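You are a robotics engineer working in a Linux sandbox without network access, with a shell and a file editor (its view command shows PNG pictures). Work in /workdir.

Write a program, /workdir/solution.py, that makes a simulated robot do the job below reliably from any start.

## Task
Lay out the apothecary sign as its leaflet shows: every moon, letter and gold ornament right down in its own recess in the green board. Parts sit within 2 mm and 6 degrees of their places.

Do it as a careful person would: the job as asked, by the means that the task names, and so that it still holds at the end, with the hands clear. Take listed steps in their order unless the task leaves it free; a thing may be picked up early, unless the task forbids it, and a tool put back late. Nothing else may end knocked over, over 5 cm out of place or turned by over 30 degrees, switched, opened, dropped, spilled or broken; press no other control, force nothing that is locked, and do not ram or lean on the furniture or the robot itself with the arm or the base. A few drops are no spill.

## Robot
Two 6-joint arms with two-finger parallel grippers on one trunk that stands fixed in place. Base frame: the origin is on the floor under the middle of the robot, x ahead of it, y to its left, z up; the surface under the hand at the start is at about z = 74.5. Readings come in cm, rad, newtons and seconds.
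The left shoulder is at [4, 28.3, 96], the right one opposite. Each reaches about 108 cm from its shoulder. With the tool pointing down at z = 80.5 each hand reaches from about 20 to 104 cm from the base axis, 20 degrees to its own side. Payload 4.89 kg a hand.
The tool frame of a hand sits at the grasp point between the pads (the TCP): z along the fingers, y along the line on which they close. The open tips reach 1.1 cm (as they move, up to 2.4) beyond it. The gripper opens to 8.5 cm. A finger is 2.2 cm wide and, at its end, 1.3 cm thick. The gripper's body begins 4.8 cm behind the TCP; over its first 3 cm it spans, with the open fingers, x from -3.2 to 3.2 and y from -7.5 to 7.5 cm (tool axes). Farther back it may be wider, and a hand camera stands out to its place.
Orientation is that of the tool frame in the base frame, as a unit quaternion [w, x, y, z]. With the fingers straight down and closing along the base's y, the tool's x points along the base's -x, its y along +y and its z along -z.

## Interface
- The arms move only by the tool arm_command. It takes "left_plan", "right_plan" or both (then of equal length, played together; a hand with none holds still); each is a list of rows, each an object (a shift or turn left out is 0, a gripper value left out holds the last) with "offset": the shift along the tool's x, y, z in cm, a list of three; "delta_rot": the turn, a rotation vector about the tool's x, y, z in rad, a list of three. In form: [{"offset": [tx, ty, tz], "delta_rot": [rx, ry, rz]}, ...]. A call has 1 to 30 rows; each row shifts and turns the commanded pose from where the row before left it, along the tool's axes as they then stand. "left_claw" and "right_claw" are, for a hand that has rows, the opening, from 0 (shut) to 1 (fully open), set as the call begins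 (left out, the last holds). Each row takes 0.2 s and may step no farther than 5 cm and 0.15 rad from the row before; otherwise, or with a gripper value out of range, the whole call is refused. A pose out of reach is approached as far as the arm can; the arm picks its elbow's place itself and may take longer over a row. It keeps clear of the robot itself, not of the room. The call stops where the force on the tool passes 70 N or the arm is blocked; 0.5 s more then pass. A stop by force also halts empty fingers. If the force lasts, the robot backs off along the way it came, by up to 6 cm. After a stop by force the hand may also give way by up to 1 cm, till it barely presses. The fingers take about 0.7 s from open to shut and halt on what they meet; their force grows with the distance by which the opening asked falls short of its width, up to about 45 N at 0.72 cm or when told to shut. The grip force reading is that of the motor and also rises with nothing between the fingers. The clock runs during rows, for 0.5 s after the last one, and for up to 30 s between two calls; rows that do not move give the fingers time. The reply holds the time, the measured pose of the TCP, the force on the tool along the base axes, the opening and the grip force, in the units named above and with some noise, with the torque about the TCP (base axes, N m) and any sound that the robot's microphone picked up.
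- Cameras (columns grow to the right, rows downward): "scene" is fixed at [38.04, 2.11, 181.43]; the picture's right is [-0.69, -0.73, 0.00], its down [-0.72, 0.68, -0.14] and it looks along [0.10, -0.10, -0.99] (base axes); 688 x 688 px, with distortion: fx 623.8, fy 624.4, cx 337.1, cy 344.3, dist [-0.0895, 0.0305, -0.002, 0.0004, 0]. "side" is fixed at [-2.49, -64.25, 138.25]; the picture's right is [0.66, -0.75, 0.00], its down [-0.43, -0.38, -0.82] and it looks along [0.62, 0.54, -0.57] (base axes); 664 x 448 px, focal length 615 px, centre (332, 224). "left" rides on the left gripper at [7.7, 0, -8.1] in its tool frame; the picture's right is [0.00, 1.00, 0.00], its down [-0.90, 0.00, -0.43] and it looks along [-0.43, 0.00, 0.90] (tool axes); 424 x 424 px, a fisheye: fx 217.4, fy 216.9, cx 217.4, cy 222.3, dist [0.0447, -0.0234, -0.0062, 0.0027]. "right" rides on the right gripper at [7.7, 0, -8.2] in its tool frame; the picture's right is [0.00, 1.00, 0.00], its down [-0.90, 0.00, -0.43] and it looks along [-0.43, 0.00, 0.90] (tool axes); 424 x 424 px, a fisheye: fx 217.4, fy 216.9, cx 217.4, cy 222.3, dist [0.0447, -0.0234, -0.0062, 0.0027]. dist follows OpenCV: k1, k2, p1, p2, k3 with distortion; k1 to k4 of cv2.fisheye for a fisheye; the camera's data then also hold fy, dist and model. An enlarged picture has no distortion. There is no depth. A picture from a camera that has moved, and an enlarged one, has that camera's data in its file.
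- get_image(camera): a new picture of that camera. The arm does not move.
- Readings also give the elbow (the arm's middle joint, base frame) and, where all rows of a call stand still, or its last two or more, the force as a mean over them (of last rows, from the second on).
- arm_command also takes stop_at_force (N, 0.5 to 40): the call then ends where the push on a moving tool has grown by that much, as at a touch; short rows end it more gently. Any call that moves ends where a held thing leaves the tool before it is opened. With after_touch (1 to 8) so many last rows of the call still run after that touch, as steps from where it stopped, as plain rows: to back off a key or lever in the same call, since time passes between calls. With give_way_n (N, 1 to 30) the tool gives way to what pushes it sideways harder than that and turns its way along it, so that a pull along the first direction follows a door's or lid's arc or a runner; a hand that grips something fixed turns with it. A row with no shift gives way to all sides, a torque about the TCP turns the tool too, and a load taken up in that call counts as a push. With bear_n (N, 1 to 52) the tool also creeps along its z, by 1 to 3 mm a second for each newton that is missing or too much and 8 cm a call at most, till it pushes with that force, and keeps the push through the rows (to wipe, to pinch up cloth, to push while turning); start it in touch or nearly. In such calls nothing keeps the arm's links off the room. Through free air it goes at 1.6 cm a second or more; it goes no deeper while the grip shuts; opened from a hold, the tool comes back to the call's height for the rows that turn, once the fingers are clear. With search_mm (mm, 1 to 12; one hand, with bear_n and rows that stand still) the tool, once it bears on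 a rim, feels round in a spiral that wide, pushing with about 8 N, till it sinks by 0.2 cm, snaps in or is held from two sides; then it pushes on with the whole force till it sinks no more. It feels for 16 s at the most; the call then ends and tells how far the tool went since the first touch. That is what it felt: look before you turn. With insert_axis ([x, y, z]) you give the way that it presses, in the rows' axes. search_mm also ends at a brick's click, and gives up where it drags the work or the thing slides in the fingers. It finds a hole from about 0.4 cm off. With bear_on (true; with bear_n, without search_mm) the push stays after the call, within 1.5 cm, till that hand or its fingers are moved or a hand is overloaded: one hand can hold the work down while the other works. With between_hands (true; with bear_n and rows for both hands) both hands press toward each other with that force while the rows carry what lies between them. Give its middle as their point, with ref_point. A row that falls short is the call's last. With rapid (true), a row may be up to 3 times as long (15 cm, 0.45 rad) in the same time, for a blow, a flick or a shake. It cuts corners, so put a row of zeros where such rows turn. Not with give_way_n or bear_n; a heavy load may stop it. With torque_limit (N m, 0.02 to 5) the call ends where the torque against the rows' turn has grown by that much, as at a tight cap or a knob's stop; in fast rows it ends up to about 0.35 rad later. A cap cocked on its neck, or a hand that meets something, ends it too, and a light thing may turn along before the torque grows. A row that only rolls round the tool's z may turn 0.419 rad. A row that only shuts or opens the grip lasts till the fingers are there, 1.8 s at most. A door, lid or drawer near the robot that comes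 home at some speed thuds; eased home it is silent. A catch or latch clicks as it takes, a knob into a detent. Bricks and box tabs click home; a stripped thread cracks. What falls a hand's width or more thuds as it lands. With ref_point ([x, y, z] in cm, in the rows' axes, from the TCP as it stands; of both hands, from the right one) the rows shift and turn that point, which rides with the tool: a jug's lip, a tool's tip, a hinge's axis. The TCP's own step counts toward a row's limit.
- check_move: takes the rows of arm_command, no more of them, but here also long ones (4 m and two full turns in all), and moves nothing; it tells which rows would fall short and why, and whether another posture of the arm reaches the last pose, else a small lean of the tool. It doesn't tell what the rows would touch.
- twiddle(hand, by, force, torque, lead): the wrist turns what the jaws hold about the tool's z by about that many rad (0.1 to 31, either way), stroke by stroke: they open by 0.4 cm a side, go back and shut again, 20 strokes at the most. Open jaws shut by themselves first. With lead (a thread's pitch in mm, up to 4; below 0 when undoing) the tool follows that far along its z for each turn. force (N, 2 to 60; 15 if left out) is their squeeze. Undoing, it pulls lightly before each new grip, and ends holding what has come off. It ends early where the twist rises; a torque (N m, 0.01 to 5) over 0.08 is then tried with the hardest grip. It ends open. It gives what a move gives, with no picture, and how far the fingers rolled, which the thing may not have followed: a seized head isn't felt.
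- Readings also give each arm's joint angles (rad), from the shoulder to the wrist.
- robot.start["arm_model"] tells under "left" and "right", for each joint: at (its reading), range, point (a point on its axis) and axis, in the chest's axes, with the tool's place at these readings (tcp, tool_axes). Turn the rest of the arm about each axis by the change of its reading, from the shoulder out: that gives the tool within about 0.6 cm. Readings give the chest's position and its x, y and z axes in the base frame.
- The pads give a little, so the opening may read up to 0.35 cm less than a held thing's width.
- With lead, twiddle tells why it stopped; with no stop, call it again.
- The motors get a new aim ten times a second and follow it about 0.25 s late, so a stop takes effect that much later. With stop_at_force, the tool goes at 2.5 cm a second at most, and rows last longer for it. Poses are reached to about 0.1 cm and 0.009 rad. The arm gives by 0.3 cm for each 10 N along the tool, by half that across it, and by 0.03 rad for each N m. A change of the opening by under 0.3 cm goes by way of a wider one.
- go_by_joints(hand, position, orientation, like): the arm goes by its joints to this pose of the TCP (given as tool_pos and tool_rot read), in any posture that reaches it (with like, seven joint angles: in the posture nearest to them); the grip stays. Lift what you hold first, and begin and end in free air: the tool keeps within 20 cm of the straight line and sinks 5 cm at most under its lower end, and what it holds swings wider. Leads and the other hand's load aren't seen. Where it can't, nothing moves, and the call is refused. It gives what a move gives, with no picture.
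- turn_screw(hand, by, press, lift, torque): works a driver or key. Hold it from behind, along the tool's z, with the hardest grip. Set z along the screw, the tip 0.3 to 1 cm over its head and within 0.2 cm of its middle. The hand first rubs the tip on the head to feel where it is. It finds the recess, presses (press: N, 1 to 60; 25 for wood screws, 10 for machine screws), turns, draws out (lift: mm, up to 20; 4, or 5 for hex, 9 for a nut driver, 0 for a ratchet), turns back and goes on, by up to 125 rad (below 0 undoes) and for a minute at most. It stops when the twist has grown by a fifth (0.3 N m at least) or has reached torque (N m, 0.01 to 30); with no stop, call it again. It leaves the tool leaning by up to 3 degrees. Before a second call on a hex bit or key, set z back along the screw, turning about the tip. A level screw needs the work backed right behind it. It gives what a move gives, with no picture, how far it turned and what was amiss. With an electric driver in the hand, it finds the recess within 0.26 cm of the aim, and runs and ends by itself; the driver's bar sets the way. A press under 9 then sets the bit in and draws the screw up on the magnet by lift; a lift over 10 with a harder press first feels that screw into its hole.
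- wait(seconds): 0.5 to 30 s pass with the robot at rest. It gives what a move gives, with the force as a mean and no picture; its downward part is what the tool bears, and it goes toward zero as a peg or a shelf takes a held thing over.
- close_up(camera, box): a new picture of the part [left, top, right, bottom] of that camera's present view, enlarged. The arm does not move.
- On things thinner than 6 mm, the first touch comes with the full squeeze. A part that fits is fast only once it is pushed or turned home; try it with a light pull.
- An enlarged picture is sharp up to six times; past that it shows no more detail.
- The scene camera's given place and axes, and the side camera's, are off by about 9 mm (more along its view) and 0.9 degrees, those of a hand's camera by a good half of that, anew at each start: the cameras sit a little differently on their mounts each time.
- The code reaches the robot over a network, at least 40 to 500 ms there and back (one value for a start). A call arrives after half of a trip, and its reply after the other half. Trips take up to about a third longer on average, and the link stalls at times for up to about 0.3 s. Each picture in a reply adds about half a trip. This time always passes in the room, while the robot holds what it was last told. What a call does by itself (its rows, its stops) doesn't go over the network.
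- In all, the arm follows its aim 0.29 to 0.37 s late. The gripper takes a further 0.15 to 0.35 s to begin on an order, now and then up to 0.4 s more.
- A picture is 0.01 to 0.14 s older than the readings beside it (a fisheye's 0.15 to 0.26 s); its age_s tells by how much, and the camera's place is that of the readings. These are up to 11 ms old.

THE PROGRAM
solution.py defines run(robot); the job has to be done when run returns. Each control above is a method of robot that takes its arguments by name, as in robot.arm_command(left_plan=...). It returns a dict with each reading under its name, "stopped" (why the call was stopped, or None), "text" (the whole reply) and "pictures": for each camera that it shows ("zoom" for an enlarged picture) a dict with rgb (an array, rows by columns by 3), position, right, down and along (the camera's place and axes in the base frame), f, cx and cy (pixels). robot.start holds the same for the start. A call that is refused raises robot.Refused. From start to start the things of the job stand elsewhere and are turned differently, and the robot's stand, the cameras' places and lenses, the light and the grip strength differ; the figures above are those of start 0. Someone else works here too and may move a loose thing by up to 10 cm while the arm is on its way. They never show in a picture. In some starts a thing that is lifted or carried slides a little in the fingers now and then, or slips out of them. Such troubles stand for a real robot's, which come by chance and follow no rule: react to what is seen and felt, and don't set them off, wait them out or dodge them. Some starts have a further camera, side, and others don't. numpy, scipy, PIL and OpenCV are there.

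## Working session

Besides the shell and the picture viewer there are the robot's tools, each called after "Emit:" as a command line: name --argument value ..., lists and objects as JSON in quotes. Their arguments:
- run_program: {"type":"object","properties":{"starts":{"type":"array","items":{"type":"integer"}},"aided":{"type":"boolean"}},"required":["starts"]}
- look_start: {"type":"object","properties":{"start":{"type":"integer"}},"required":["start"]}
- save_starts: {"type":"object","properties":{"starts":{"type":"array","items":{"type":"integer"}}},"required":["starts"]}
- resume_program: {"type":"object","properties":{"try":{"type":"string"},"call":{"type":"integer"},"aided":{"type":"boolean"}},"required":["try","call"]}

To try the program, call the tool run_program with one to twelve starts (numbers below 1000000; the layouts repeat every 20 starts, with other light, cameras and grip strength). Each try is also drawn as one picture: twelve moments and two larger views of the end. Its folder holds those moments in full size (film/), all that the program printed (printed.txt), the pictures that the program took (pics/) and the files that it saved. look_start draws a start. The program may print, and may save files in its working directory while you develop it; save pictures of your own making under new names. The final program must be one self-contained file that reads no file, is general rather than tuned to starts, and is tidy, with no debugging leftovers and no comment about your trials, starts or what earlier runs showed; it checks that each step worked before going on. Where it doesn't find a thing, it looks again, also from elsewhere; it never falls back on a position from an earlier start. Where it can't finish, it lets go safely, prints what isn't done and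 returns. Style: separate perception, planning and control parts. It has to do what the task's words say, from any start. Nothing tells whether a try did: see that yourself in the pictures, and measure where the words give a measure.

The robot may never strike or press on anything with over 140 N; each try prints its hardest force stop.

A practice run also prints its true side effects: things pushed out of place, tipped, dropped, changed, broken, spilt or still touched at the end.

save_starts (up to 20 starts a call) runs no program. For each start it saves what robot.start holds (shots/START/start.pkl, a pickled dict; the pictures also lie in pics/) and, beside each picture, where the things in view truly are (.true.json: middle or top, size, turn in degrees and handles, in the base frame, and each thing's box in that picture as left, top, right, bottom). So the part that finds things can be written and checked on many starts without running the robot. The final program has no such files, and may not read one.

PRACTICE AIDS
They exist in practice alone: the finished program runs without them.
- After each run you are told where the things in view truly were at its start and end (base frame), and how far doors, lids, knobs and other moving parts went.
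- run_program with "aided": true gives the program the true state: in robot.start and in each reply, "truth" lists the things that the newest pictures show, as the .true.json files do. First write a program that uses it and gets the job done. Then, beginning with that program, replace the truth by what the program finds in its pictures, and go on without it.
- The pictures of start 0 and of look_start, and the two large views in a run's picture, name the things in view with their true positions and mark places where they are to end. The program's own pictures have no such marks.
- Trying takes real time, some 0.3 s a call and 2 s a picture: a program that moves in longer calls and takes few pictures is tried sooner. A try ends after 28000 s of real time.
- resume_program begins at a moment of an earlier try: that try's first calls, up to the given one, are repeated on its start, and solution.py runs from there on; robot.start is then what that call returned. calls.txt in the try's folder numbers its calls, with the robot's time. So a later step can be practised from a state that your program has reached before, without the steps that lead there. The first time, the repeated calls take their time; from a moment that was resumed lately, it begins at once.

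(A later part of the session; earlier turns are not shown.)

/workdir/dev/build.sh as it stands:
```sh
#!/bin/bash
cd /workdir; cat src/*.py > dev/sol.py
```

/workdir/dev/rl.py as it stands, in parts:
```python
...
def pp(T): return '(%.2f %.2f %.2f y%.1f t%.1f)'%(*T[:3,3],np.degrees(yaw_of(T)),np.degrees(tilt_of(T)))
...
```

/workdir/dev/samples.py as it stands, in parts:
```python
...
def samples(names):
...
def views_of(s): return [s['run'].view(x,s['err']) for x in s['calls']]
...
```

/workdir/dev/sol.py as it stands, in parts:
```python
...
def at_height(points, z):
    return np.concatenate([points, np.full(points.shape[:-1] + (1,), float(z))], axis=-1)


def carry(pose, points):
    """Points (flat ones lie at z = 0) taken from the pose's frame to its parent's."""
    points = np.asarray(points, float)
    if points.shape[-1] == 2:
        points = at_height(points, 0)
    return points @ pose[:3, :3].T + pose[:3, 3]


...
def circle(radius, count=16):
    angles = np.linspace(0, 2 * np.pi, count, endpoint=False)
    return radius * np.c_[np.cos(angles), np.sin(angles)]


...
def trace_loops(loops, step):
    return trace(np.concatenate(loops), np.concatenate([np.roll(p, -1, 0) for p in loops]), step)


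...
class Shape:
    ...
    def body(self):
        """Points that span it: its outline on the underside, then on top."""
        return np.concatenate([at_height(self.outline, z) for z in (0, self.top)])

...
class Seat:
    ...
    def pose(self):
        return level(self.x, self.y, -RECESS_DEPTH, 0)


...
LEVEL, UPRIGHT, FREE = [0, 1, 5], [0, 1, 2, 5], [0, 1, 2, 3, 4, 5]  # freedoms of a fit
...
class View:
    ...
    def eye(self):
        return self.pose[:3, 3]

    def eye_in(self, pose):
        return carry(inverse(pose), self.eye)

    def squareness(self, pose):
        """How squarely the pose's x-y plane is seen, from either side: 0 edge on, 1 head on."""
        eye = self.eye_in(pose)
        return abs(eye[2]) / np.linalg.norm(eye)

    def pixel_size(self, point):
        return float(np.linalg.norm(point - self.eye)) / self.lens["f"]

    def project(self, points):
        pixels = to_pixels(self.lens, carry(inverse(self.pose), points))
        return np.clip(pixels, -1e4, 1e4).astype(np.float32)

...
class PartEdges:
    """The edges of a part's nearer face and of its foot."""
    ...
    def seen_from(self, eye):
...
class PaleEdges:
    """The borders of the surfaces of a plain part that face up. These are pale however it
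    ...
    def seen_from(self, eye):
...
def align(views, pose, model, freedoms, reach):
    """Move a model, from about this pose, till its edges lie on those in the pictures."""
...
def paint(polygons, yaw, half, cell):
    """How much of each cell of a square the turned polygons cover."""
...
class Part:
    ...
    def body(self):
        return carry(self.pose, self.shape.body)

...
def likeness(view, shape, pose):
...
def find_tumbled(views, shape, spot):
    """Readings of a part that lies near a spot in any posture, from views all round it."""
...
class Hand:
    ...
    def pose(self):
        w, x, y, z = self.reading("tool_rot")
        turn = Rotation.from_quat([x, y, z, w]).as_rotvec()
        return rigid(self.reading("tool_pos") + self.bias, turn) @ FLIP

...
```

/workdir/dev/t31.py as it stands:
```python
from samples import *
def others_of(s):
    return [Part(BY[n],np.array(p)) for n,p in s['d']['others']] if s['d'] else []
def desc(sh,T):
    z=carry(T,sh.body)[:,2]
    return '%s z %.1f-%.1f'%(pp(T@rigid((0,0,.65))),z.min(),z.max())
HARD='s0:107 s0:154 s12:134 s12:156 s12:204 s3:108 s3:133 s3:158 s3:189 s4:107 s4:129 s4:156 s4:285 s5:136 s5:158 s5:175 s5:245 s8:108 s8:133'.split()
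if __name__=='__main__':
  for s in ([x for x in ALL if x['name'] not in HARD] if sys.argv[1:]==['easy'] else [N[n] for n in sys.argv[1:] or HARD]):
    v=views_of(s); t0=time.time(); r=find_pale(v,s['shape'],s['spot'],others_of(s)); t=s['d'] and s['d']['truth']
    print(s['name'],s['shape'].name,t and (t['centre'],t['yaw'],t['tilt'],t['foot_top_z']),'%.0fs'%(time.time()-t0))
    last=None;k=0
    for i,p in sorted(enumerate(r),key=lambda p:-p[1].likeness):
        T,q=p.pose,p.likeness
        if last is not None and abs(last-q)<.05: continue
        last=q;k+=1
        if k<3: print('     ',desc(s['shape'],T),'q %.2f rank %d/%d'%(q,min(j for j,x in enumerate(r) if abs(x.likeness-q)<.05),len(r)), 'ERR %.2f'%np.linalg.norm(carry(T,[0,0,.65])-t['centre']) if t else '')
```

```bash
cd /workdir && ls dev runs && cat dev/samples.py && cat dev/t33.py && cat dev/debug.py && cat dev/gather.py
```

```text
dev:
board1.py
board2.py
board3.py
build.sh
cal0.pkl
cal1.pkl
cam.py
debug.py
drop.py
ed.py
ends.py
expA.py
expB.py
film.py
flip.py
gather.py
io_.py
lib0.py
lit.py
mk.sh
mkdrop.sh
mkresume.py
mktumble.sh
mont.py
odd.py
p1.py
parts1.py
parts2.py
poses5.pkl
r1.py
resume_head.py
rl.py
samples.py
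shapes.pkl
show.py
side.py
sol.py
t1.py
t10.py
t11.py
t12.py
t13.py
t14.py
t15.py
t16.py
t17.py
t18.py
t19.py
t2.py
t20.py
t21.py
t22.py
t23.py
t24.py
t25.py
t26.py
t27.py
t28.py
t29.py
t3.py
t30.py
t31.py
t32.py
t33.py
t34.py
t35.py
t4.py
t5.py
t6.py
t7.py
t8.py
t9.py
thin.py
tumble.py

runs:
003_start5
004_start5
005_start5
006_start0
006_start1
006_start2
006_start3
006_start4
006_start5
006_start6
006_start7
006_start8
006_start9
007_start5
008_start5
009_start5
010_start5
011_start5
012_start16
012_start5
013_start16
014_start14
014_start7
014_start9
015_start5
016_start5
017_start0
018_start0
019_start0
020_start14
020_start7
021_start1
021_start2
021_start3
021_start4
021_start6
021_start8
022_start20
022_start30
022_start31
022_start32
022_start33
022_start35
022_start37
022_start38
022_start39
023_start0
023_start12
023_start3
023_start4
023_start5
023_start8
024_start1
024_start10
024_start15
024_start17
024_start2
024_start7
025_start1
025_start17
026_start0
027_start12
027_start3
# the examine samples with their truth
from rl import *
def samples(names):
    out=[]
    for name in names:
        r=Run(name); C=cams(r)
        for k,l in enumerate(r.lines):
            m=re.match(r'\[(\d+)\]   tumbled (.*?) (\d) \[(.*?)\]',l)
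            if not m: continue
            n,sh,c,spot=int(m.group(1)),BY[m.group(2)],int(m.group(3)),np.array(m.group(4).split(),float)
            s=[x for x in r.lines[k:k+8] if x.startswith('[%d] SAMPLE'%n)]
            d=eval(s[0].split('SAMPLE',1)[1]) if s else None
            side='left' if spot[1]>0 else 'right'
            out.append(dict(run=r,name=name.replace('023_start','s')+':%d'%n,shape=sh,spot=spot,calls=sorted(x for x in r.pic if x<=n)[-c:],err=C[side],d=d))
    return out
def views_of(s): return [s['run'].view(x,s['err']) for x in s['calls']]
ALL=samples(['023_start%d'%i for i in (0,12,3,4,5,8)])
N={s['name']:s for s in ALL}
# recognise: positives and negatives
from samples import *
from t31 import others_of,desc,HARD
def table_of(s):
    d=s['d'] or next(x['d'] for x in ALL[ALL.index(s)-1::-1]+ALL if x['d'] and x['run'] is s['run'])
    t=Table(np.array(d['board'])); t.loose=[Part(BY[n],np.array(p)) for n,p in d['others']]; return t
if __name__=='__main__':
  mode=sys.argv[1]
  for s in [N[n] for n in sys.argv[2:] or HARD]:
    v=views_of(s); t=table_of(s); t0=time.time(); p=Part(s['shape'],np.eye(4)); tr=s['d'] and s['d']['truth']
    r=t.recognise(p,v,s['spot'])
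    print(s['name'],s['shape'].name,tr and (tr['centre'],tr['tilt'],tr['foot_top_z']),'%.0fs'%(time.time()-t0),r and '%s l %.2f'%(desc(p.shape,r[0].pose),r[0].likeness),'ERR %.2f'%np.linalg.norm(carry(r[0].pose,[0,0,.65])-tr['centre']) if tr and r else '',flush=True)
    if mode=='neg' and r:
        t.loose.append(r[0])
        for sh in (THIN,I):
            q=Part(sh,np.eye(4)); rs=t.unexplained(find_pale(v,sh,s['spot'],t.parts),q); ra=t.unexplained(find_tumbled(v,sh,s['spot']),q)
            print('     neg',sh.name,'B %.2f A %.2f'%(max([x.likeness for x in rs],default=0),max([x.likeness for x in ra],default=0)),flush=True)


# ---------------- development logging ----------------
import time as _time, traceback as _tb
np.set_printoptions(suppress=True, precision=2, linewidth=200)
_LIMIT=1100
def _p(T): return 'None' if T is None else '(%.2f %.2f %.2f y%.1f t%.1f)'%(*T[:3,3],np.degrees(yaw_of(T)),np.degrees(tilt_of(T)))
def _v(a,k=1): return '['+' '.join('%.1f'%(x*k) for x in a)+']'
_n=[0]
def _log(*a): print('[%d]'%_n[0],*a)
def _wrap(owner,name,after,before=None):
    f=owner[name] if isinstance(owner,dict) else getattr(owner,name)
    def g(*a,**k):
        if before: before(*a,**k)
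        r=f(*a,**k)
        try: after(r,*a,**k)
        except Exception as e: print('logfail',name,repr(e))
        return r
    if isinstance(owner,dict): owner[name]=g
    else: setattr(owner,name,g)
_G=globals(); _S={}
_wrap(_G,'calibrate',lambda r,*a:_log('calib',r[0][:3,3].round(3),(turn_of(r[0])*57.3).round(2),_p(r[1]),round(r[2],3)))
_wrap(Job,'calibrate_cameras',lambda r,j:[_log('CAM',k,c.error.round(6).tolist(),m.round(6).tolist()) for k,c,m in [(s,h.camera,h.mount) for s,h in j.hands.items()]+[('scene',j.scene,np.eye(4))]])
_wrap(Hand,'learn_mount',lambda r,h,*a:_log('mount',h.mount[:3,3],h.bias))
_wrap(_G,'find_leaflet',lambda r,*a:_log('leaflet',_p(r)))
_wrap(_G,'find_board',lambda r,*a:_log('find_board',_p(r),'q%.2f'%_S['fit'][0].quality))
_wrap(_G,'free_spot',lambda r,*a:_log('  free_spot',_p(r)))
def _plan(j,p,s,r): _log('PLAN',p.shape.name,_p(p.pose),'%s g%s w%.2f o%.2f m%.2f s%.2f %s'%(r.side,_p(r.grasp.pose),r.grasp.width,r.opening,r.grasp.merit,r.score,'ASIDE' if r.place is None else ''))
_wrap(Job,'drag',lambda r,j,h,p:_log('DRAG',p.shape.name,_p(_S['dr']),'->',_p(p.pose)),lambda j,h,p:_S.update(dr=p.pose))
_wrap(Job,'touch',lambda r,j,h,p:_log('  touch %.1f'%(r*10),_v(h.force)))
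_wrap(Hand,'wipe',lambda r,h,*a:_log('  wipe',_p(h.pose),_v(h.force)))
_wrap(_G,'minimize',lambda r,*a,**k:_S.update(part=Part(None,None,-r.fun)))
_wrap(Job,'survey',lambda r,j:_log('SURVEY',len(j.table.loose),[(p.shape.name[-6:],round(p.likeness,2)) for p in j.table.loose if p.likeness<0.8]))
_wrap(Job,'check_hold',lambda r,j:_log('  hold' if r else '  SLID hold',_p(j.hold.pose),'l%.2f'%_S['part'].likeness,'d',_v(j.hold.pose[:2,3]-_S['h'][:2,3],10),'%.1f'%np.degrees(wrap(yaw_of(j.hold.pose)-yaw_of(_S['h']))),'w',j.hold.hand.opening,j.hold.hand.reading('gripper_force')),lambda j:_S.update(h=j.hold.pose.copy()))
_wrap(Job,'pick',lambda r,j,p,s,pl:r or _log('  PICK FAILED w',j.hands[pl.side].opening),_plan)
_wrap(Job,'convey',lambda r,j,*a:r or _log('  LOST'))
_wrap(Job,'locate',lambda r,j,h,p,v:(r and apart(p.pose,_S['lp'])<.6) or _log('  LOCATE',r,h.side,p.shape.name,_p(_S['lp']),'->',_p(p.pose)),lambda j,h,p,v:_S.update(lp=p.pose))
_wrap(_G,'find_tumbled',lambda r,v,s,spot:_log('  tumbled',s.name,len(v),spot,*['%s %.2f'%(_p(x.pose),x.likeness) for x in sorted(r,key=lambda x:-x.likeness)[:3]]))
_wrap(_G,'find_pale',lambda r,v,s,*a:_log('  pale',*['%s %.2f'%(_p(x.pose),x.likeness) for x in sorted(r,key=lambda x:-x.likeness)[:2]]))
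_wrap(Job,'examine',lambda r,j,p,s:_log('  EXAMINE',r,j.nearer_hand(rigid(s)).side,p.shape.name,s,_p(p.pose)),lambda *a:_S.update(tri=[]))
_wrap(_G,'find_changes',lambda r,*a:_log('  changes',*[_v(x[:2]) for x in r]))
_wrap(Job,'measure',lambda r,j,h,p:_log('  measure' if r else '  MEASURE FAILED',h.side,p.shape.name,_p(p.pose),'d',_v((p.pose-_S['m'])[:3,3],10),'l',*['%.2f'%l for l in sorted(_S['tri'])[-2:]]),lambda j,h,p:_S.update(m=p.pose.copy(),tri=[]))
_wrap(_G,'triangulate',lambda r,*a,**k:_S['tri'].append(r.likeness))
_wrap(Job,'put_down',lambda r,j,*a:_log('  PUT DOWN'))
_wrap(Job,'insert',lambda r,*a:r or _log('  INSERT FAILED'))
_wrap(Job,'accept',lambda r,j,h,s,p:(r or j.table.on_board(p)) and _log('  seated' if r else '  NOT SEATED'))
_wrap(Job,'review',lambda r,j:_log('review',_p(j.table.board),[s.shape.name for s in j.table.empty],' '.join('%.2f/%.1f'%x for x in _S['rev'][-17:])),lambda j:_S.update(rev=[]))
_wrap(_G,'inspect',lambda r,v,s,g,*a,**k:(_S.update(part=r),_S.setdefault('rev',[]).append((r.likeness,10*apart(r.pose,g)))))
_wrap(_G,'align',lambda r,*a:_S.update(fit=(r,a[1])))
_wrap(Job,'sight_recess',lambda r,j,s:_log('  board' if r else '  BOARD GONE',_p(_S['fit'][0].pose),'q%.2f n%d'%(_S['fit'][0].quality,len(_S['fit'][0].points)),'d',_v((_S['fit'][0].pose@s.pose-_S['fit'][1]@s.pose)[:2,3],10)))
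_wrap(Hand,'advance',lambda r,h,g,force,pace:(force>6 or (not r and force==4)) and _log('  lower' if r else '  TOUCH',force,_v((h.pose-h.aim)[:2,3],10),'short %.1f'%((h.pose-g)[2,3]*10),_v(h.force)))
_wrap(Hand,'command',lambda r,h,*a,**k:r or 'as much as was asked' in h.reply['stopped'] or _S.update(stop=h.reply['stopped']) or _log('  STOP',h.reply['stopped'][:62],'w',h.opening,_p(h.pose)))
_wrap(Hand,'move',lambda r,h,*s,**k:r or 'left the tool' in _S.pop('stop','') or _log('  MOVE MISSED',_p(s[-1]),_p(h.pose)))
_wrap(Hand,'grip',lambda r,h,o:max(abs(h.pose[2,3]-_S['gz']),abs(h.pose[2,3]-h.aim[2,3])/2)>0.07 and _log('  GRIP z-aim %.1f -> %.1f'%((_S['gz']-h.aim[2,3])*10,(h.pose[2,3]-h.aim[2,3])*10),'w',h.opening,_v(h.force)),lambda h,o:_S.update(gz=h.pose[2,3]))
class _Over(Exception): pass
class _Counted:
    def __init__(s,r): s._r=r
    def __getattr__(s,k):
        v=getattr(s._r,k)
        if k in('arm_command','close_up','get_image','wait','check_move'):
            def g(**a):
                _n[0]+=1
                if _n[0]>_LIMIT: raise _Over()
                r=v(**a); _S['truth']=r.get('truth') or _S.get('truth'); return r
            return g
        return v
_run=run
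def run(robot):
    t=_time.process_time()
    try: _run(_Counted(robot))
    except _Over: print('OVER')
    except Exception: print(_tb.format_exc()[-1200:])
    print('cpu',round(_time.process_time()-t)); print('\n'.join(['.'*99]*22))

# ---- lets parts go over the board while moving, and records the views of how they land
_LIMIT=1000
def _true(shape,near):
    k=shape.name.lower()
    names={'crescent':'crescent moon','thin crescent':'thin crescent moon','thick crescent':'thick crescent moon'}
    c=[x for x in _S.get('truth') or [] if x['name']==names.get(k,k) or x['name']=='sign '+k]
    return min(c,key=lambda x:np.linalg.norm(np.array(x['centre'][:2])-near)) if c else None
def _fling(j,seat,part,rng):
    t=j.table; part.pose=t.stance(part); plan=plan_transfer(t,part,seat,[])
    if plan is None or not j.pick(part,seat,plan): return None
    h=j.hold; hand=h.hand
    for _ in range(99):
        s=SEATS[rng.integers(3,14)]; xy=(t.board@s.pose)[:2,3]+rng.normal(0,.7,2); a=rng.uniform(0,6.3); d=np.array([np.cos(a),np.sin(a),0])
        goal=h.hand_for(level(*xy,0,rng.uniform(0,6.3)),t.height+CARRY_HEIGHT+.3)@rigid(turn=(rng.normal(0,.2),rng.normal(0,.1),0))
        if reaches(hand.side,goal) and abs(twist(hand.side,goal))<2.2 and clearance(goal,8,t.leaflet_points(),4)>6: break
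    if j.convey(rigid(-2.5*d)@goal):
        hand.move(rigid(4*d)@raised(goal,1),pace=1.7,opening=h.grasp.width+.5)
        j.hold=None; hand.retreat(hand.aim,t.height+LOOK_HEIGHT)
    j.park(); j.scene.whole(); x=_true(part.shape,xy)
    return x
def _do(j):
    j.sight_board(); j.calibrate_cameras(); j.survey(); t=j.table
    rng=np.random.default_rng(int(abs(t.board[0,3]*1e4))%99991)
    for i in rng.choice([1,6,11,10],2,replace=False): j.fill(SEATS[i])
    for i,n in CASES:
        seat=SEATS[i]; part=None if seat in t.filled else j.part_for(seat)
        if part is None or not j.locate(j.nearer_hand(part.pose),part,vantage(t,nearer_side(part.pose),part.pose,LOOK_HEIGHT)): continue
        for k in range(n):
            x=_fling(j,seat,part,rng)
            if x is None: _log('NO FLING'); break
            c=np.array(x['centre'])
            pass
            part.pose=level(*c[:2],t.height,0); ok=j.examine(part,c+[*rng.normal(0,.3,2),0])
            x=_true(part.shape,c[:2]) or x
            good=ok and np.linalg.norm(carry(part.pose,[0,0,.65])-x['centre'])<.5
            _log('SAMPLE',{'shape':part.shape.name,'truth':x,'good':bool(good),'board':t.board.round(4).tolist(),'others':[(p.shape.name,p.pose.round(3).tolist()) for p in t.parts if p is not part]})
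            if not good: t.loose.remove(part); break
            tried=[]; k=0
            while part is not None and k<4 and (tilt_of(part.pose)>SLIGHT_TILT or k and not t.lies_flat(part)):
                _loc=Job.locate; Job.locate=lambda *a:True; j.attempt(seat,part,tried); Job.locate=_loc; k+=1
                if not j.locate(j.nearer_hand(part.pose),part,vantage(t,nearer_side(part.pose),part.pose,LOOK_HEIGHT)): _log('GONE'); part=None
                else: _log('AFTER',k,part.shape.name,t.lies_flat(part),_p(part.pose),_true(part.shape,part.pose[:2,3]))
            if part is None or k==4: break
Job.do=_do
```

```bash
cd /workdir && cat dev/rl.py && cat dev/t31.py | head -30 && grep -n 'tumbled\|pale\|EXAMINE\|STOOD' runs/027_start12/printed.txt | cut -c1-260 | tail -30; grep -n 'tumbled\|pale\|EXAMINE\|STOOD' runs/025_start17/printed.txt | cut -c1-260 | tail -12
```

```text
# run log access: pictures by call number
from t5 import *
import re,sol
np.set_printoptions(suppress=True,precision=2,linewidth=200)
class Run:
    def __init__(s,name):
        s.dir='runs/'+name
        calls=[int(l.split()[0]) for l in open(s.dir+'/calls.txt') if 'close_up' in l or 'get_image' in l]
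        pics=sorted([f for f in glob.glob(s.dir+'/pics/*.png') if '/000_' not in f],key=lambda f:int(f.split('/')[-1].split('_')[0]))
        s.pic=dict(zip(calls,pics)); s.lines=[l.rstrip() for l in open(s.dir+'/printed.txt') if l.startswith('[')]
    def view(s,n,err=np.eye(4)): return View(load(s.pic[n]),err)
def P(t):
    m=re.search(r'\((\S+) (\S+) (\S+) y(\S+) t(\S+)\)',t); x,y,z,a,_=map(float,m.groups()); return level(x,y,z,np.radians(a))
def pp(T): return '(%.2f %.2f %.2f y%.1f t%.1f)'%(*T[:3,3],np.degrees(yaw_of(T)),np.degrees(tilt_of(T)))
BY={s.name:s for s in SHAPES}

def cams(run):
    out={}
    for l in run.lines:
        m=re.match(r'\[\d+\] CAM (\w+) (\[\[.*?\]\]) (\[\[.*\]\])',l)
        if m: out[m.group(1)]=np.array(eval(m.group(2)))
    return out
def measures(run,key=''):
    C=cams(run)
    for l in run.lines:
        m=re.match(r'\[(\d+)\]   measure (left|right) (.*?) \(',l)
        if m and key in l:
            n=int(m.group(1)); yield n,BY[m.group(3)],P(l),[run.view(k,C[m.group(2)]) for k in (n-2,n)]
from samples import *
def others_of(s):
    return [Part(BY[n],np.array(p)) for n,p in s['d']['others']] if s['d'] else []
def desc(sh,T):
    z=carry(T,sh.body)[:,2]
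    return '%s z %.1f-%.1f'%(pp(T@rigid((0,0,.65))),z.min(),z.max())
HARD='s0:107 s0:154 s12:134 s12:156 s12:204 s3:108 s3:133 s3:158 s3:189 s4:107 s4:129 s4:156 s4:285 s5:136 s5:158 s5:175 s5:245 s8:108 s8:133'.split()
if __name__=='__main__':
  for s in ([x for x in ALL if x['name'] not in HARD] if sys.argv[1:]==['easy'] else [N[n] for n in sys.argv[1:] or HARD]):
    v=views_of(s); t0=time.time(); r=find_pale(v,s['shape'],s['spot'],others_of(s)); t=s['d'] and s['d']['truth']
    print(s['name'],s['shape'].name,t and (t['centre'],t['yaw'],t['tilt'],t['foot_top_z']),'%.0fs'%(time.time()-t0))
    last=None;k=0
    for i,p in sorted(enumerate(r),key=lambda p:-p[1].likeness):
        T,q=p.pose,p.likeness
        if last is not None and abs(last-q)<.05: continue
        last=q;k+=1
        if k<3: print('     ',desc(s['shape'],T),'q %.2f rank %d/%d'%(q,min(j for j,x in enumerate(r) if abs(x.likeness-q)<.05),len(r)), 'ERR %.2f'%np.linalg.norm(carry(T,[0,0,.65])-t['centre']) if t else '')
31:[94]   tumbled thick crescent 6 [51.57 30.42 75.79] (51.50 30.46 75.56 y164.3 t86.5) 0.59 (51.49 30.46 75.56 y165.8 t86.5) 0.58 (50.56 29.98 75.42 y115.7 t89.8) 0.51
32:[94]   pale (50.53 30.01 75.36 y142.0 t87.9) 0.75 (50.53 30.01 75.36 y142.0 t87.9) 0.75
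33:[94]   EXAMINE True left thick crescent [51.57 30.42 74.49] (50.53 30.01 75.36 y142.0 t87.9)
34:[94] STOOD thick crescent 0 p True (50.53 30.01 75.36 y142.0 t87.9) ([51.2, 30.2, 75.5], 115.0, 90, [74.3, 76.6])
39:[124]   tumbled thick crescent 6 [80.72 33.36 75.79] (79.81 33.58 75.48 y-117.5 t89.5) 0.67 (79.81 33.58 75.48 y-117.4 t89.5) 0.67 (79.81 33.58 75.48 y-117.4 t89.5) 0.67
40:[124]   pale (79.87 33.62 75.35 y-150.4 t86.2) 0.75 (79.87 33.62 75.35 y-150.4 t86.2) 0.75
41:[124]   EXAMINE True left thick crescent [80.72 33.36 75.89] (79.87 33.62 75.35 y-150.4 t86.2)
58:[167]   tumbled gibbous moon 6 [ 58.45 -18.73  75.79] (57.59 -19.73 76.08 y-51.3 t89.8) 0.65 (57.58 -19.75 76.11 y-43.1 t90.0) 0.64 (58.46 -18.79 76.11 y-41.6 t89.9) 0.64
59:[167]   pale (57.58 -19.70 76.02 y-66.8 t88.3) 0.74 (57.58 -19.70 76.02 y-66.8 t88.3) 0.74
60:[167]   EXAMINE True right gibbous moon [ 58.45 -18.73  74.49] (57.58 -19.70 76.02 y-66.8 t88.3)
61:[167] STOOD gibbous moon 0  True (57.58 -19.70 76.02 y-66.8 t88.3) ([58.0, -19.3, 76.1], -42.0, 90, [74.3, 78.0])
69:[204]   tumbled full moon 6 [51.21 46.29 75.79] (50.13 47.20 76.66 y45.4 t88.5) 0.56 (50.13 47.20 76.66 y45.8 t88.4) 0.56 (50.13 47.20 76.66 y40.9 t88.5) 0.56
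70:[204]   pale (50.11 47.13 76.63 y-134.0 t88.5) 0.64 (50.11 47.13 76.63 y-134.0 t88.5) 0.64
71:[204]   EXAMINE True left full moon [51.21 46.29 74.49] (50.11 47.13 76.63 y-134.0 t88.5)
72:[204] STOOD full moon 0  True (50.11 47.13 76.63 y-134.0 t88.5) ([50.7, 46.7, 76.7], 46.0, 90, [73.9, 79.5])
83:[242]   tumbled letter F 6 [57.08 29.46 75.79] (57.07 29.41 75.72 y-45.2 t89.2) 0.43 (57.07 29.41 75.72 y-45.1 t89.2) 0.43 (57.08 29.43 75.72 y-53.5 t89.1) 0.42
84:[242]   pale (57.11 29.51 75.69 y-143.8 t90.1) 0.57 (57.11 29.51 75.69 y-142.9 t90.1) 0.57
85:[242]   EXAMINE False left letter F [57.08 29.46 74.49] (57.08 29.46 74.49 y-113.6 t0.0)
86:[242] STOOD letter F 0  False (57.08 29.46 74.49 y-113.6 t0.0) ([56.7, 29.9, 75.7], 46.0, 90, [74.5, 77.0])
88:[262]   tumbled letter F 6 [56.18 41.9  75.79] (56.39 42.26 74.47 y-80.2 t0.6) 0.77 (56.39 42.26 74.47 y-80.2 t0.7) 0.77 (56.39 42.26 74.47 y-80.2 t0.6) 0.77
89:[262]   pale (56.39 42.24 75.73 y-80.1 t179.5) 0.68 (56.39 42.24 75.73 y-80.1 t179.5) 0.68
90:[262]   EXAMINE False left letter F [56.18 41.9  75.89] (57.08 29.46 74.49 y-113.6 t0.0)
91:[275]   tumbled letter F 6 [56.79 30.03 75.79] (57.06 29.43 75.73 y-28.3 t89.7) 0.41 (57.06 29.43 75.73 y-28.1 t89.7) 0.41 (57.06 29.43 75.70 y-50.7 t88.4) 0.40
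92:[275]   pale (57.12 29.53 75.69 y112.3 t90.2) 0.58 (57.12 29.53 75.69 y111.9 t90.2) 0.58
93:[275]   EXAMINE True left letter F [56.79 30.03 75.89] (57.12 29.53 75.69 y112.3 t90.2)
102:[311]   tumbled gold crest 4 [86.6  35.05 75.79] (88.72 35.96 74.51 y33.3 t1.1) 0.68 (88.75 35.93 74.51 y33.1 t1.1) 0.62 (89.33 34.46 74.78 y-170.7 t107.3) 0.15
103:[311]   EXAMINE True left gold crest [86.6  35.05 74.49] (88.72 35.96 74.51 y33.3 t1.1)
104:[311] STOOD gold crest 0  True (88.72 35.96 74.51 y33.3 t1.1) None
162:[498]   pale (63.59 30.99 73.93 y-19.6 t94.8) 0.51 (62.41 31.73 75.52 y-115.4 t86.8) 0.50
163:[498]   EXAMINE False left letter F [64.12 32.59 74.51] (64.12 32.59 74.51 y-75.8 t0.0)
164:[498] STOOD letter F 0  False (64.12 32.59 74.51 y-75.8 t0.0) ([63.0, 31.2, 75.7], 70.0, 90, [74.5, 77.0])
166:[517]   tumbled letter F 6 [54.97 42.36 75.81] (54.72 43.03 74.54 y-31.0 t1.5) 0.81 (55.06 41.55 74.93 y-5.4 t71.6) 0.31 (56.26 44.60 74.51 y-48.3 t85.3) 0.30
167:[517]   pale (54.72 43.07 74.44 y-31.2 t0.3) 0.73 (54.72 43.08 75.73 y-30.7 t179.7) 0.71
168:[517]   EXAMINE False left letter F [54.97 42.36 75.91] (64.12 32.59 74.51 y-75.8 t0.0)
169:[529]   tumbled letter F 6 [62.92 30.66 75.81] (63.55 31.00 75.78 y161.5 t93.1) 0.47 (63.55 31.00 75.78 y161.6 t93.0) 0.47 (63.54 31.00 75.81 y172.7 t90.7) 0.45
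170:[529]   pale (62.37 31.53 75.68 y-120.6 t82.2) 0.51 (62.30 31.46 75.80 y-112.8 t89.8) 0.50
171:[529]   EXAMINE False left letter F [62.92 30.66 75.91] (64.12 32.59 74.51 y-75.8 t0.0)
172:[537]   tumbled letter F 4 [42.27 43.47 75.81] (44.35 43.02 73.12 y-12.3 t51.2) 0.06 (43.74 42.91 75.50 y-27.3 t86.3) 0.05 (44.32 43.07 73.39 y-8.2 t59.3) 0.04
173:[537]   pale (42.69 44.56 73.30 y-1.6 t100.1) 0.49 (41.62 44.01 72.71 y89.9 t75.0) 0.46
174:[537]   EXAMINE False left letter F [42.27 43.47 75.91] (64.12 32.59 74.51 y-75.8 t0.0)
```

```bash
cd /workdir && dev/build.sh; cat > dev/t36.py <<'EOF'
from samples import *
X=samples(['027_start12','025_start17','027_start3','025_start1','026_start0'])
M={s['name']:s for s in X}
def overlay(s,T,model=None,size=300):
    out=[]
    for v in views_of(s):
        c=v.project(carry(T,[0,0,.65])[None])[0]; r=3.2/v.pixel_size(T[:3,3])
        A=np.float32([[size/2/r,0,size/2-c[0]*size/2/r],[0,size/2/r,size/2-c[1]*size/2/r]])
        im=cv2.warpAffine(np.asarray(v.lens['rgb']),A,(size,size),flags=cv2.INTER_CUBIC); im2=im.copy()
        pts=(model or PartEdges(s['shape'])).seen_from(v.eye_in(T))[0]
        for p in v.project(carry(T,pts))@A[:,:2].T+A[:,2]: cv2.circle(im2,(int(p[0]),int(p[1])),0,(255,0,0),-1)
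        out.append(np.vstack([im,im2]))
    return np.hstack(out)
if __name__=='__main__':
    print([(k,s['shape'].name) for k,s in M.items()])
    rows=[]
    for n in sys.argv[1:]:
        s=M[n]; v=views_of(s); r=max(find_tumbled(v,s['shape'],s['spot']),key=lambda p:p.likeness)
        print(n,pp(r.pose),r.likeness,[(round(x.squareness(r.pose),2),round(likeness(x,s['shape'],r.pose),2)) for x in v])
        rows.append(overlay(s,r.pose,size=260))
    cv2.imwrite('/tmp/m.png',np.vstack(rows)[...,::-1])
EOF
timeout 500 python3 dev/t36.py 027_start12:242 025_start17:529
```

```text
[('027_start12:94', 'thick crescent'), ('027_start12:124', 'thick crescent'), ('027_start12:167', 'gibbous moon'), ('027_start12:204', 'full moon'), ('027_start12:242', 'letter F'), ('027_start12:262', 'letter F'), ('027_start12:275', 'letter F'), ('027_start12:311', 'gold crest'), ('025_start17:68', 'thin crescent'), ('025_start17:103', 'thin crescent'), ('025_start17:140', 'crescent'), ('025_start17:159', 'crescent'), ('025_start17:187', 'crescent'), ('025_start17:216', 'crescent'), ('025_start17:244', 'crescent'), ('025_start17:260', 'crescent'), ('025_start17:276', 'crescent'), ('025_start17:301', 'thick crescent'), ('025_start17:326', 'half moon'), ('025_start17:354', 'half moon'), ('025_start17:382', 'half moon'), ('025_start17:411', 'half moon'), ('025_start17:427', 'half moon'), ('025_start17:450', 'gibbous moon'), ('025_start17:473', 'full moon'), ('025_start17:498', 'letter F'), ('025_start17:517', 'letter F'), ('025_start17:529', 'letter F'), ('025_start17:537', 'letter F'), ('027_start3:86', 'crescent'), ('027_start3:124', 'thick crescent'), ('027_start3:167', 'gibbous moon'), ('027_start3:201', 'full moon'), ('027_start3:239', 'letter F'), ('027_start3:277', 'gold crest'), ('025_start1:66',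 'thin crescent'), ('025_start1:85', 'thin crescent'), ('025_start1:115', 'thin crescent'), ('025_start1:149', 'thin crescent'), ('025_start1:186', 'crescent'), ('025_start1:220', 'crescent'), ('025_start1:239', 'crescent'), ('025_start1:276', 'crescent'), ('025_start1:295', 'crescent'), ('025_start1:317', 'crescent'), ('025_start1:340', 'crescent'), ('025_start1:368', 'crescent'), ('025_start1:392', 'thick crescent'), ('025_start1:416', 'half moon'), ('025_start1:440', 'half moon'), ('025_start1:477', 'gibbous moon'), ('025_start1:502', 'full moon'), ('025_start1:529', 'letter F'), ('026_start0:74', 'half moon'), ('026_start0:122', 'crescent'), ('026_start0:153', 'thick crescent'), ('026_start0:184', 'thin crescent')]
027_start12:242 (57.07 29.41 75.72 y-45.2 t89.2) 0.42587849497795105 [(np.float64(0.49), 0.29), (np.float64(0.71), 0.55), (np.float64(0.5), 0.5), (np.float64(0.14), -0.06), (np.float64(0.0), -0.22), (np.float64(0.5), 0.36)]
025_start17:529 (63.55 31.00 75.78 y161.5 t93.1) 0.47060278058052063 [(np.float64(0.25), 0.05), (np.float64(0.61), 0.45), (np.float64(0.59), 0.49), (np.float64(0.11), 0.13), (np.float64(0.2), 0.08), (np.float64(0.33), 0.1)]
```

View /tmp/m.png

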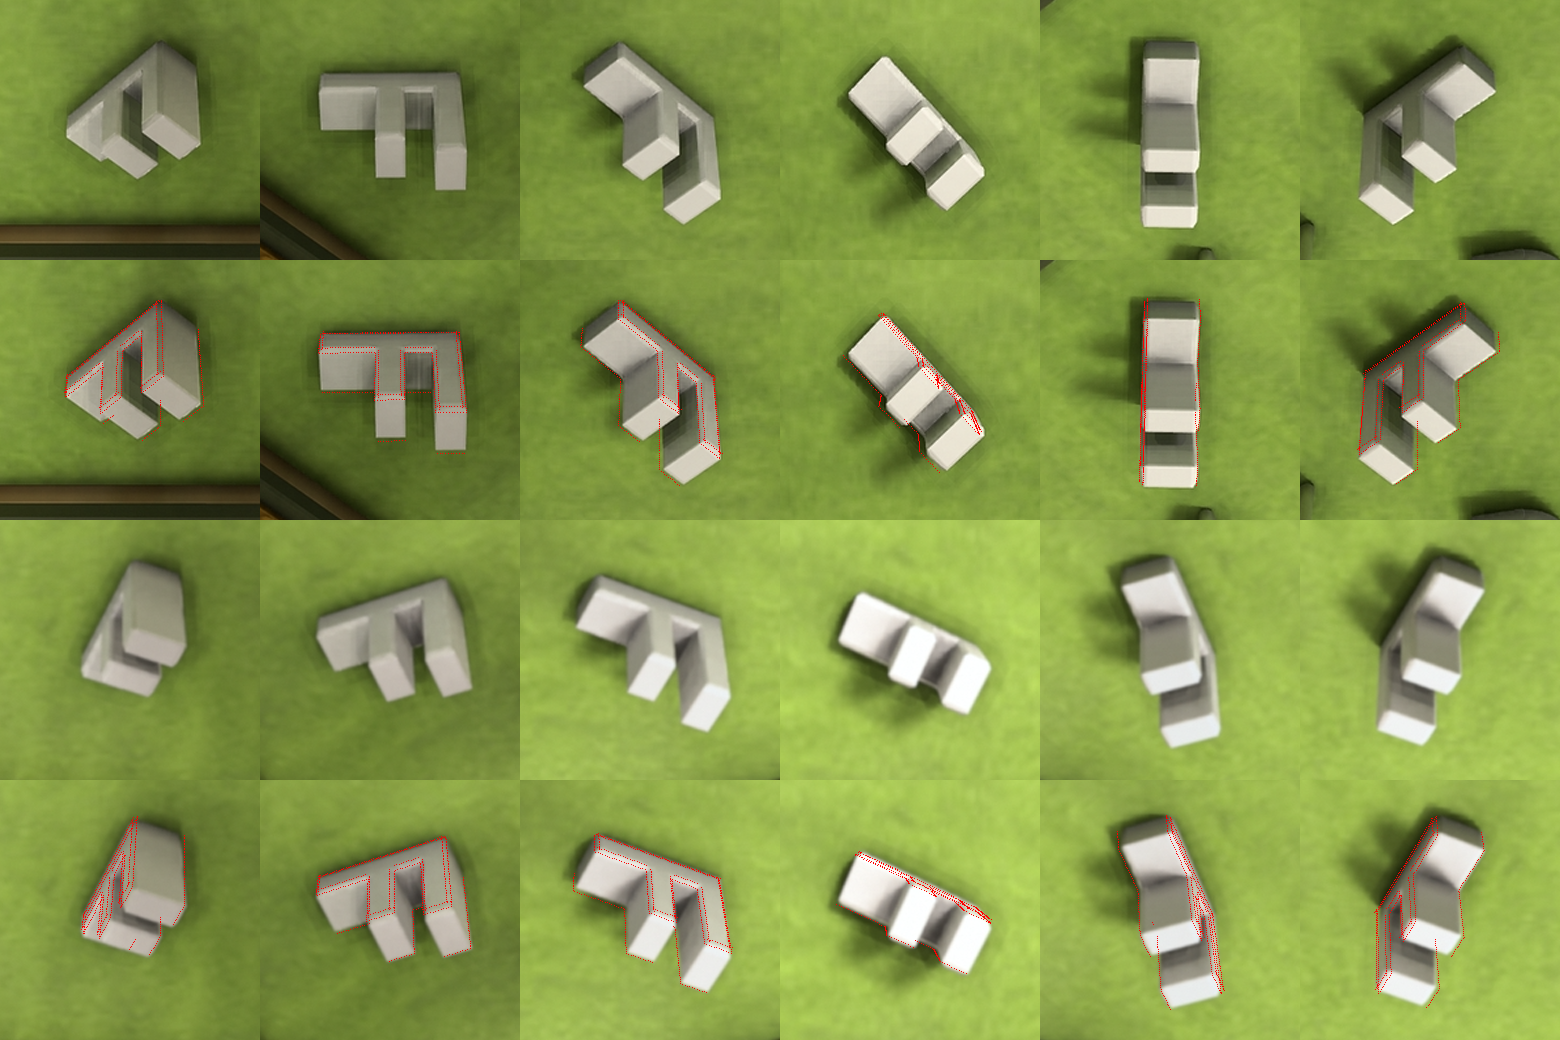

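```bash
cd /workdir && cat > dev/t37.py <<'EOF'
from t36 import *
@lru_cache(None)
def solid(shape):
    return paint([shape.outline]+shape.holes,0,shape.radius+.2,.05)
def inside(shape,p):
    m=solid(shape)
    return (map_coordinates(m,[p[...,1]/.05+len(m)//2,p[...,0]/.05+len(m)//2],order=0)>.9)&(abs(p[...,2]-shape.height/2)<shape.height/2-.03)
class Pale2:
    def __init__(s,shape,pose,steep=.35,both=False):
        s.shape,s.height,s.up=shape,shape.height,pose[2,:3]; s.steep=steep; s.both=both
        s.rim,o=trace_loops([shape.outline],.06); s.outward=at_height(o,0)
    def seen_from(self,eye):
        rim, outward, axis = self.rim, self.outward, np.array([0, 0, 1])
        facing = ((eye - at_height(rim, 0)) * outward).sum(1) / np.linalg.norm(eye)
        wall = (facing > 0.1) & (outward @ self.up > self.steep)
        edges = []
        for z, side in ((0.03, -1), (self.height - 0.03, 1)):
            face = side * self.up[2] > self.steep and side * (eye[2] - z) > 0.1 * np.linalg.norm(eye)
            use = wall != face
            edges.append(np.broadcast_arrays(at_height(rim[use], z), np.cross(outward[use], axis), outward[use] if face else side * axis))
        for step in (1,-1):
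            sharp=(outward*np.roll(outward,step,0)).sum(1)<.8
            ends=np.where(sharp, wall&~np.roll(wall,step), (facing>0)&(np.roll(facing,step)<0)&(outward@self.up>min(-.2,self.steep)))
            away=np.where(sharp[:,None],step*np.cross(outward,axis),outward)
            edges += [np.broadcast_arrays(at_height(rim[ends], z), axis, away[ends]) for z in np.arange(0.15, self.height - 0.1, 0.06)]
        points, along, away = (np.concatenate(column) for column in zip(*edges))
        across = np.cross(along, points - eye)
        across *= (np.sign((across * away).sum(1)) / np.linalg.norm(across, axis=1))[:, None]
        ray=(eye-points)/np.linalg.norm(eye)
        if self.both: hid=inside(self.shape,(points+.12*across)[:,None]+ray[:,None]*np.arange(-4,4,.15)[:,None]).any(1)
        else: hid=inside(self.shape,points[:,None]+ray[:,None]*np.arange(.3,4,.15)[:,None]).any(1)
        return points[~hid], across[~hid], None
    tones=staticmethod(PaleEdges.tones)
def fit(v,sh,T,mk):
    for reach in (.5,.25):
        f=align(v,T,mk(sh,T),FREE,reach); T=f.pose
    return f
MK={'old':PaleEdges,'A':Pale2,'B':lambda s,T:Pale2(s,T,-2,True)}
if __name__=='__main__':
    rows=[]
    for n in sys.argv[1:]:
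        s={**M,**N}[n]; v=views_of(s); rs=sorted(find_tumbled(v,s['shape'],s['spot']),key=lambda p:-p.likeness); r=rs[0]
        print(n,s['shape'].name,pp(r.pose),'%.2f'%r.likeness)
        for k,mk in MK.items():
            t0=time.time(); fs=[fit(v,s['shape'],x.pose,mk) for x in rs]
            print('   ',k,' '.join('%.2f/%.1f'%(.25+.7*f.quality,np.linalg.norm(carry(f.pose,s['shape'].body)-r.body(),axis=1).max()) for f in fs),'%.1fs'%(time.time()-t0))
            if k!='old': rows.append(overlay(s,fs[0].pose,mk(s['shape'],fs[0].pose),size=260)[260:])
    cv2.imwrite('/tmp/m.png',np.vstack(rows)[...,::-1])
EOF
timeout 550 python3 dev/t37.py 027_start12:242 025_start17:529 025_start17:498 027_start3:239 025_start1:529 2>&1 | tail -30
```

```text
027_start12:242 letter F (57.07 29.41 75.72 y-45.2 t89.2) 0.43
    old 0.57/0.1 0.57/0.1 0.57/0.1 0.57/0.1 0.57/0.1 0.57/0.1 0.57/0.1 0.57/0.1 0.36/4.6 0.41/4.0 0.38/5.0 0.37/5.0 2.6s
    A 0.65/0.1 0.65/0.1 0.65/0.1 0.65/0.1 0.65/0.1 0.65/0.1 0.65/0.1 0.65/0.1 0.36/4.6 0.43/4.2 0.38/5.0 0.38/5.0 3.2s
    B 0.63/0.1 0.63/0.1 0.63/0.1 0.63/0.1 0.63/0.1 0.63/0.1 0.63/0.1 0.63/0.1 0.38/4.5 0.56/3.6 0.36/4.6 0.35/4.6 4.7s
025_start17:529 letter F (63.55 31.00 75.78 y161.5 t93.1) 0.47
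    old 0.61/0.1 0.61/0.1 0.61/0.1 0.61/0.1 0.61/0.1 0.61/0.1 0.61/0.1 0.61/0.1 0.61/0.1 0.60/0.1 0.61/0.1 0.53/0.5 3.2s
    A 0.69/0.1 0.69/0.1 0.69/0.1 0.69/0.1 0.69/0.1 0.69/0.1 0.69/0.1 0.69/0.1 0.69/0.1 0.69/0.1 0.69/0.1 0.42/1.8 4.4s
    B 0.75/0.1 0.75/0.1 0.75/0.1 0.75/0.1 0.75/0.1 0.75/0.1 0.75/0.1 0.75/0.1 0.75/0.1 0.75/0.1 0.75/0.1 0.39/2.4 3.9s
025_start17:498 letter F (63.52 31.01 75.80 y157.2 t93.3) 0.44
    old 0.61/0.2 0.61/0.2 0.61/0.2 0.61/0.2 0.61/0.2 0.61/0.2 0.61/0.2 0.61/0.2 0.57/0.2 0.38/4.4 0.48/1.1 0.61/0.2 3.2s
    A 0.68/0.1 0.68/0.1 0.68/0.1 0.68/0.1 0.68/0.1 0.68/0.1 0.68/0.1 0.68/0.1 0.68/0.1 0.36/4.5 0.68/0.1 0.68/0.1 4.3s
    B 0.75/0.1 0.75/0.1 0.75/0.1 0.75/0.1 0.75/0.1 0.75/0.1 0.75/0.1 0.75/0.1 0.44/1.0 0.36/4.8 0.75/0.1 0.75/0.1 4.8s
027_start3:239 letter F (54.80 19.43 75.79 y145.9 t90.2) 0.42
    old 0.65/0.1 0.65/0.1 0.65/0.1 0.65/0.1 0.65/0.1 0.46/1.3 0.47/5.1 0.60/0.1 0.38/5.1 0.38/1.7 0.38/0.9 0.33/4.4 2.9s
    A 0.70/0.1 0.70/0.1 0.70/0.1 0.70/0.1 0.70/0.1 0.70/0.1 0.47/5.1 0.69/0.1 0.46/4.9 0.36/1.7 0.70/0.1 0.34/4.3 3.1s
    B 0.70/0.1 0.70/0.1 0.70/0.1 0.70/0.1 0.70/0.1 0.48/1.4 0.47/4.4 0.70/0.1 0.49/4.6 0.38/2.0 0.51/0.1 0.34/4.1 4.1s
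025_start1:529 letter F (59.65 26.75 77.46 y-7.5 t60.8) -0.04
    old 0.33/0.5 0.34/2.7 0.37/8.3 0.35/5.9 0.34/7.0 0.33/3.3 0.34/7.8 0.37/6.4 0.33/7.1 0.34/6.7 0.35/6.2 0.35/8.2 2.9s
    A 0.33/0.4 0.33/2.6 0.34/7.3 0.35/5.8 0.34/6.9 0.36/3.3 0.37/7.5 0.38/6.4 0.33/6.9 0.34/6.3 0.35/6.2 0.35/6.6 3.5s
    B 0.33/0.4 0.33/2.5 0.32/7.9 0.34/5.6 0.33/6.9 0.34/3.8 0.33/7.8 0.33/6.5 0.34/7.0 0.33/6.3 0.33/6.2 0.34/7.3 4.1s
```

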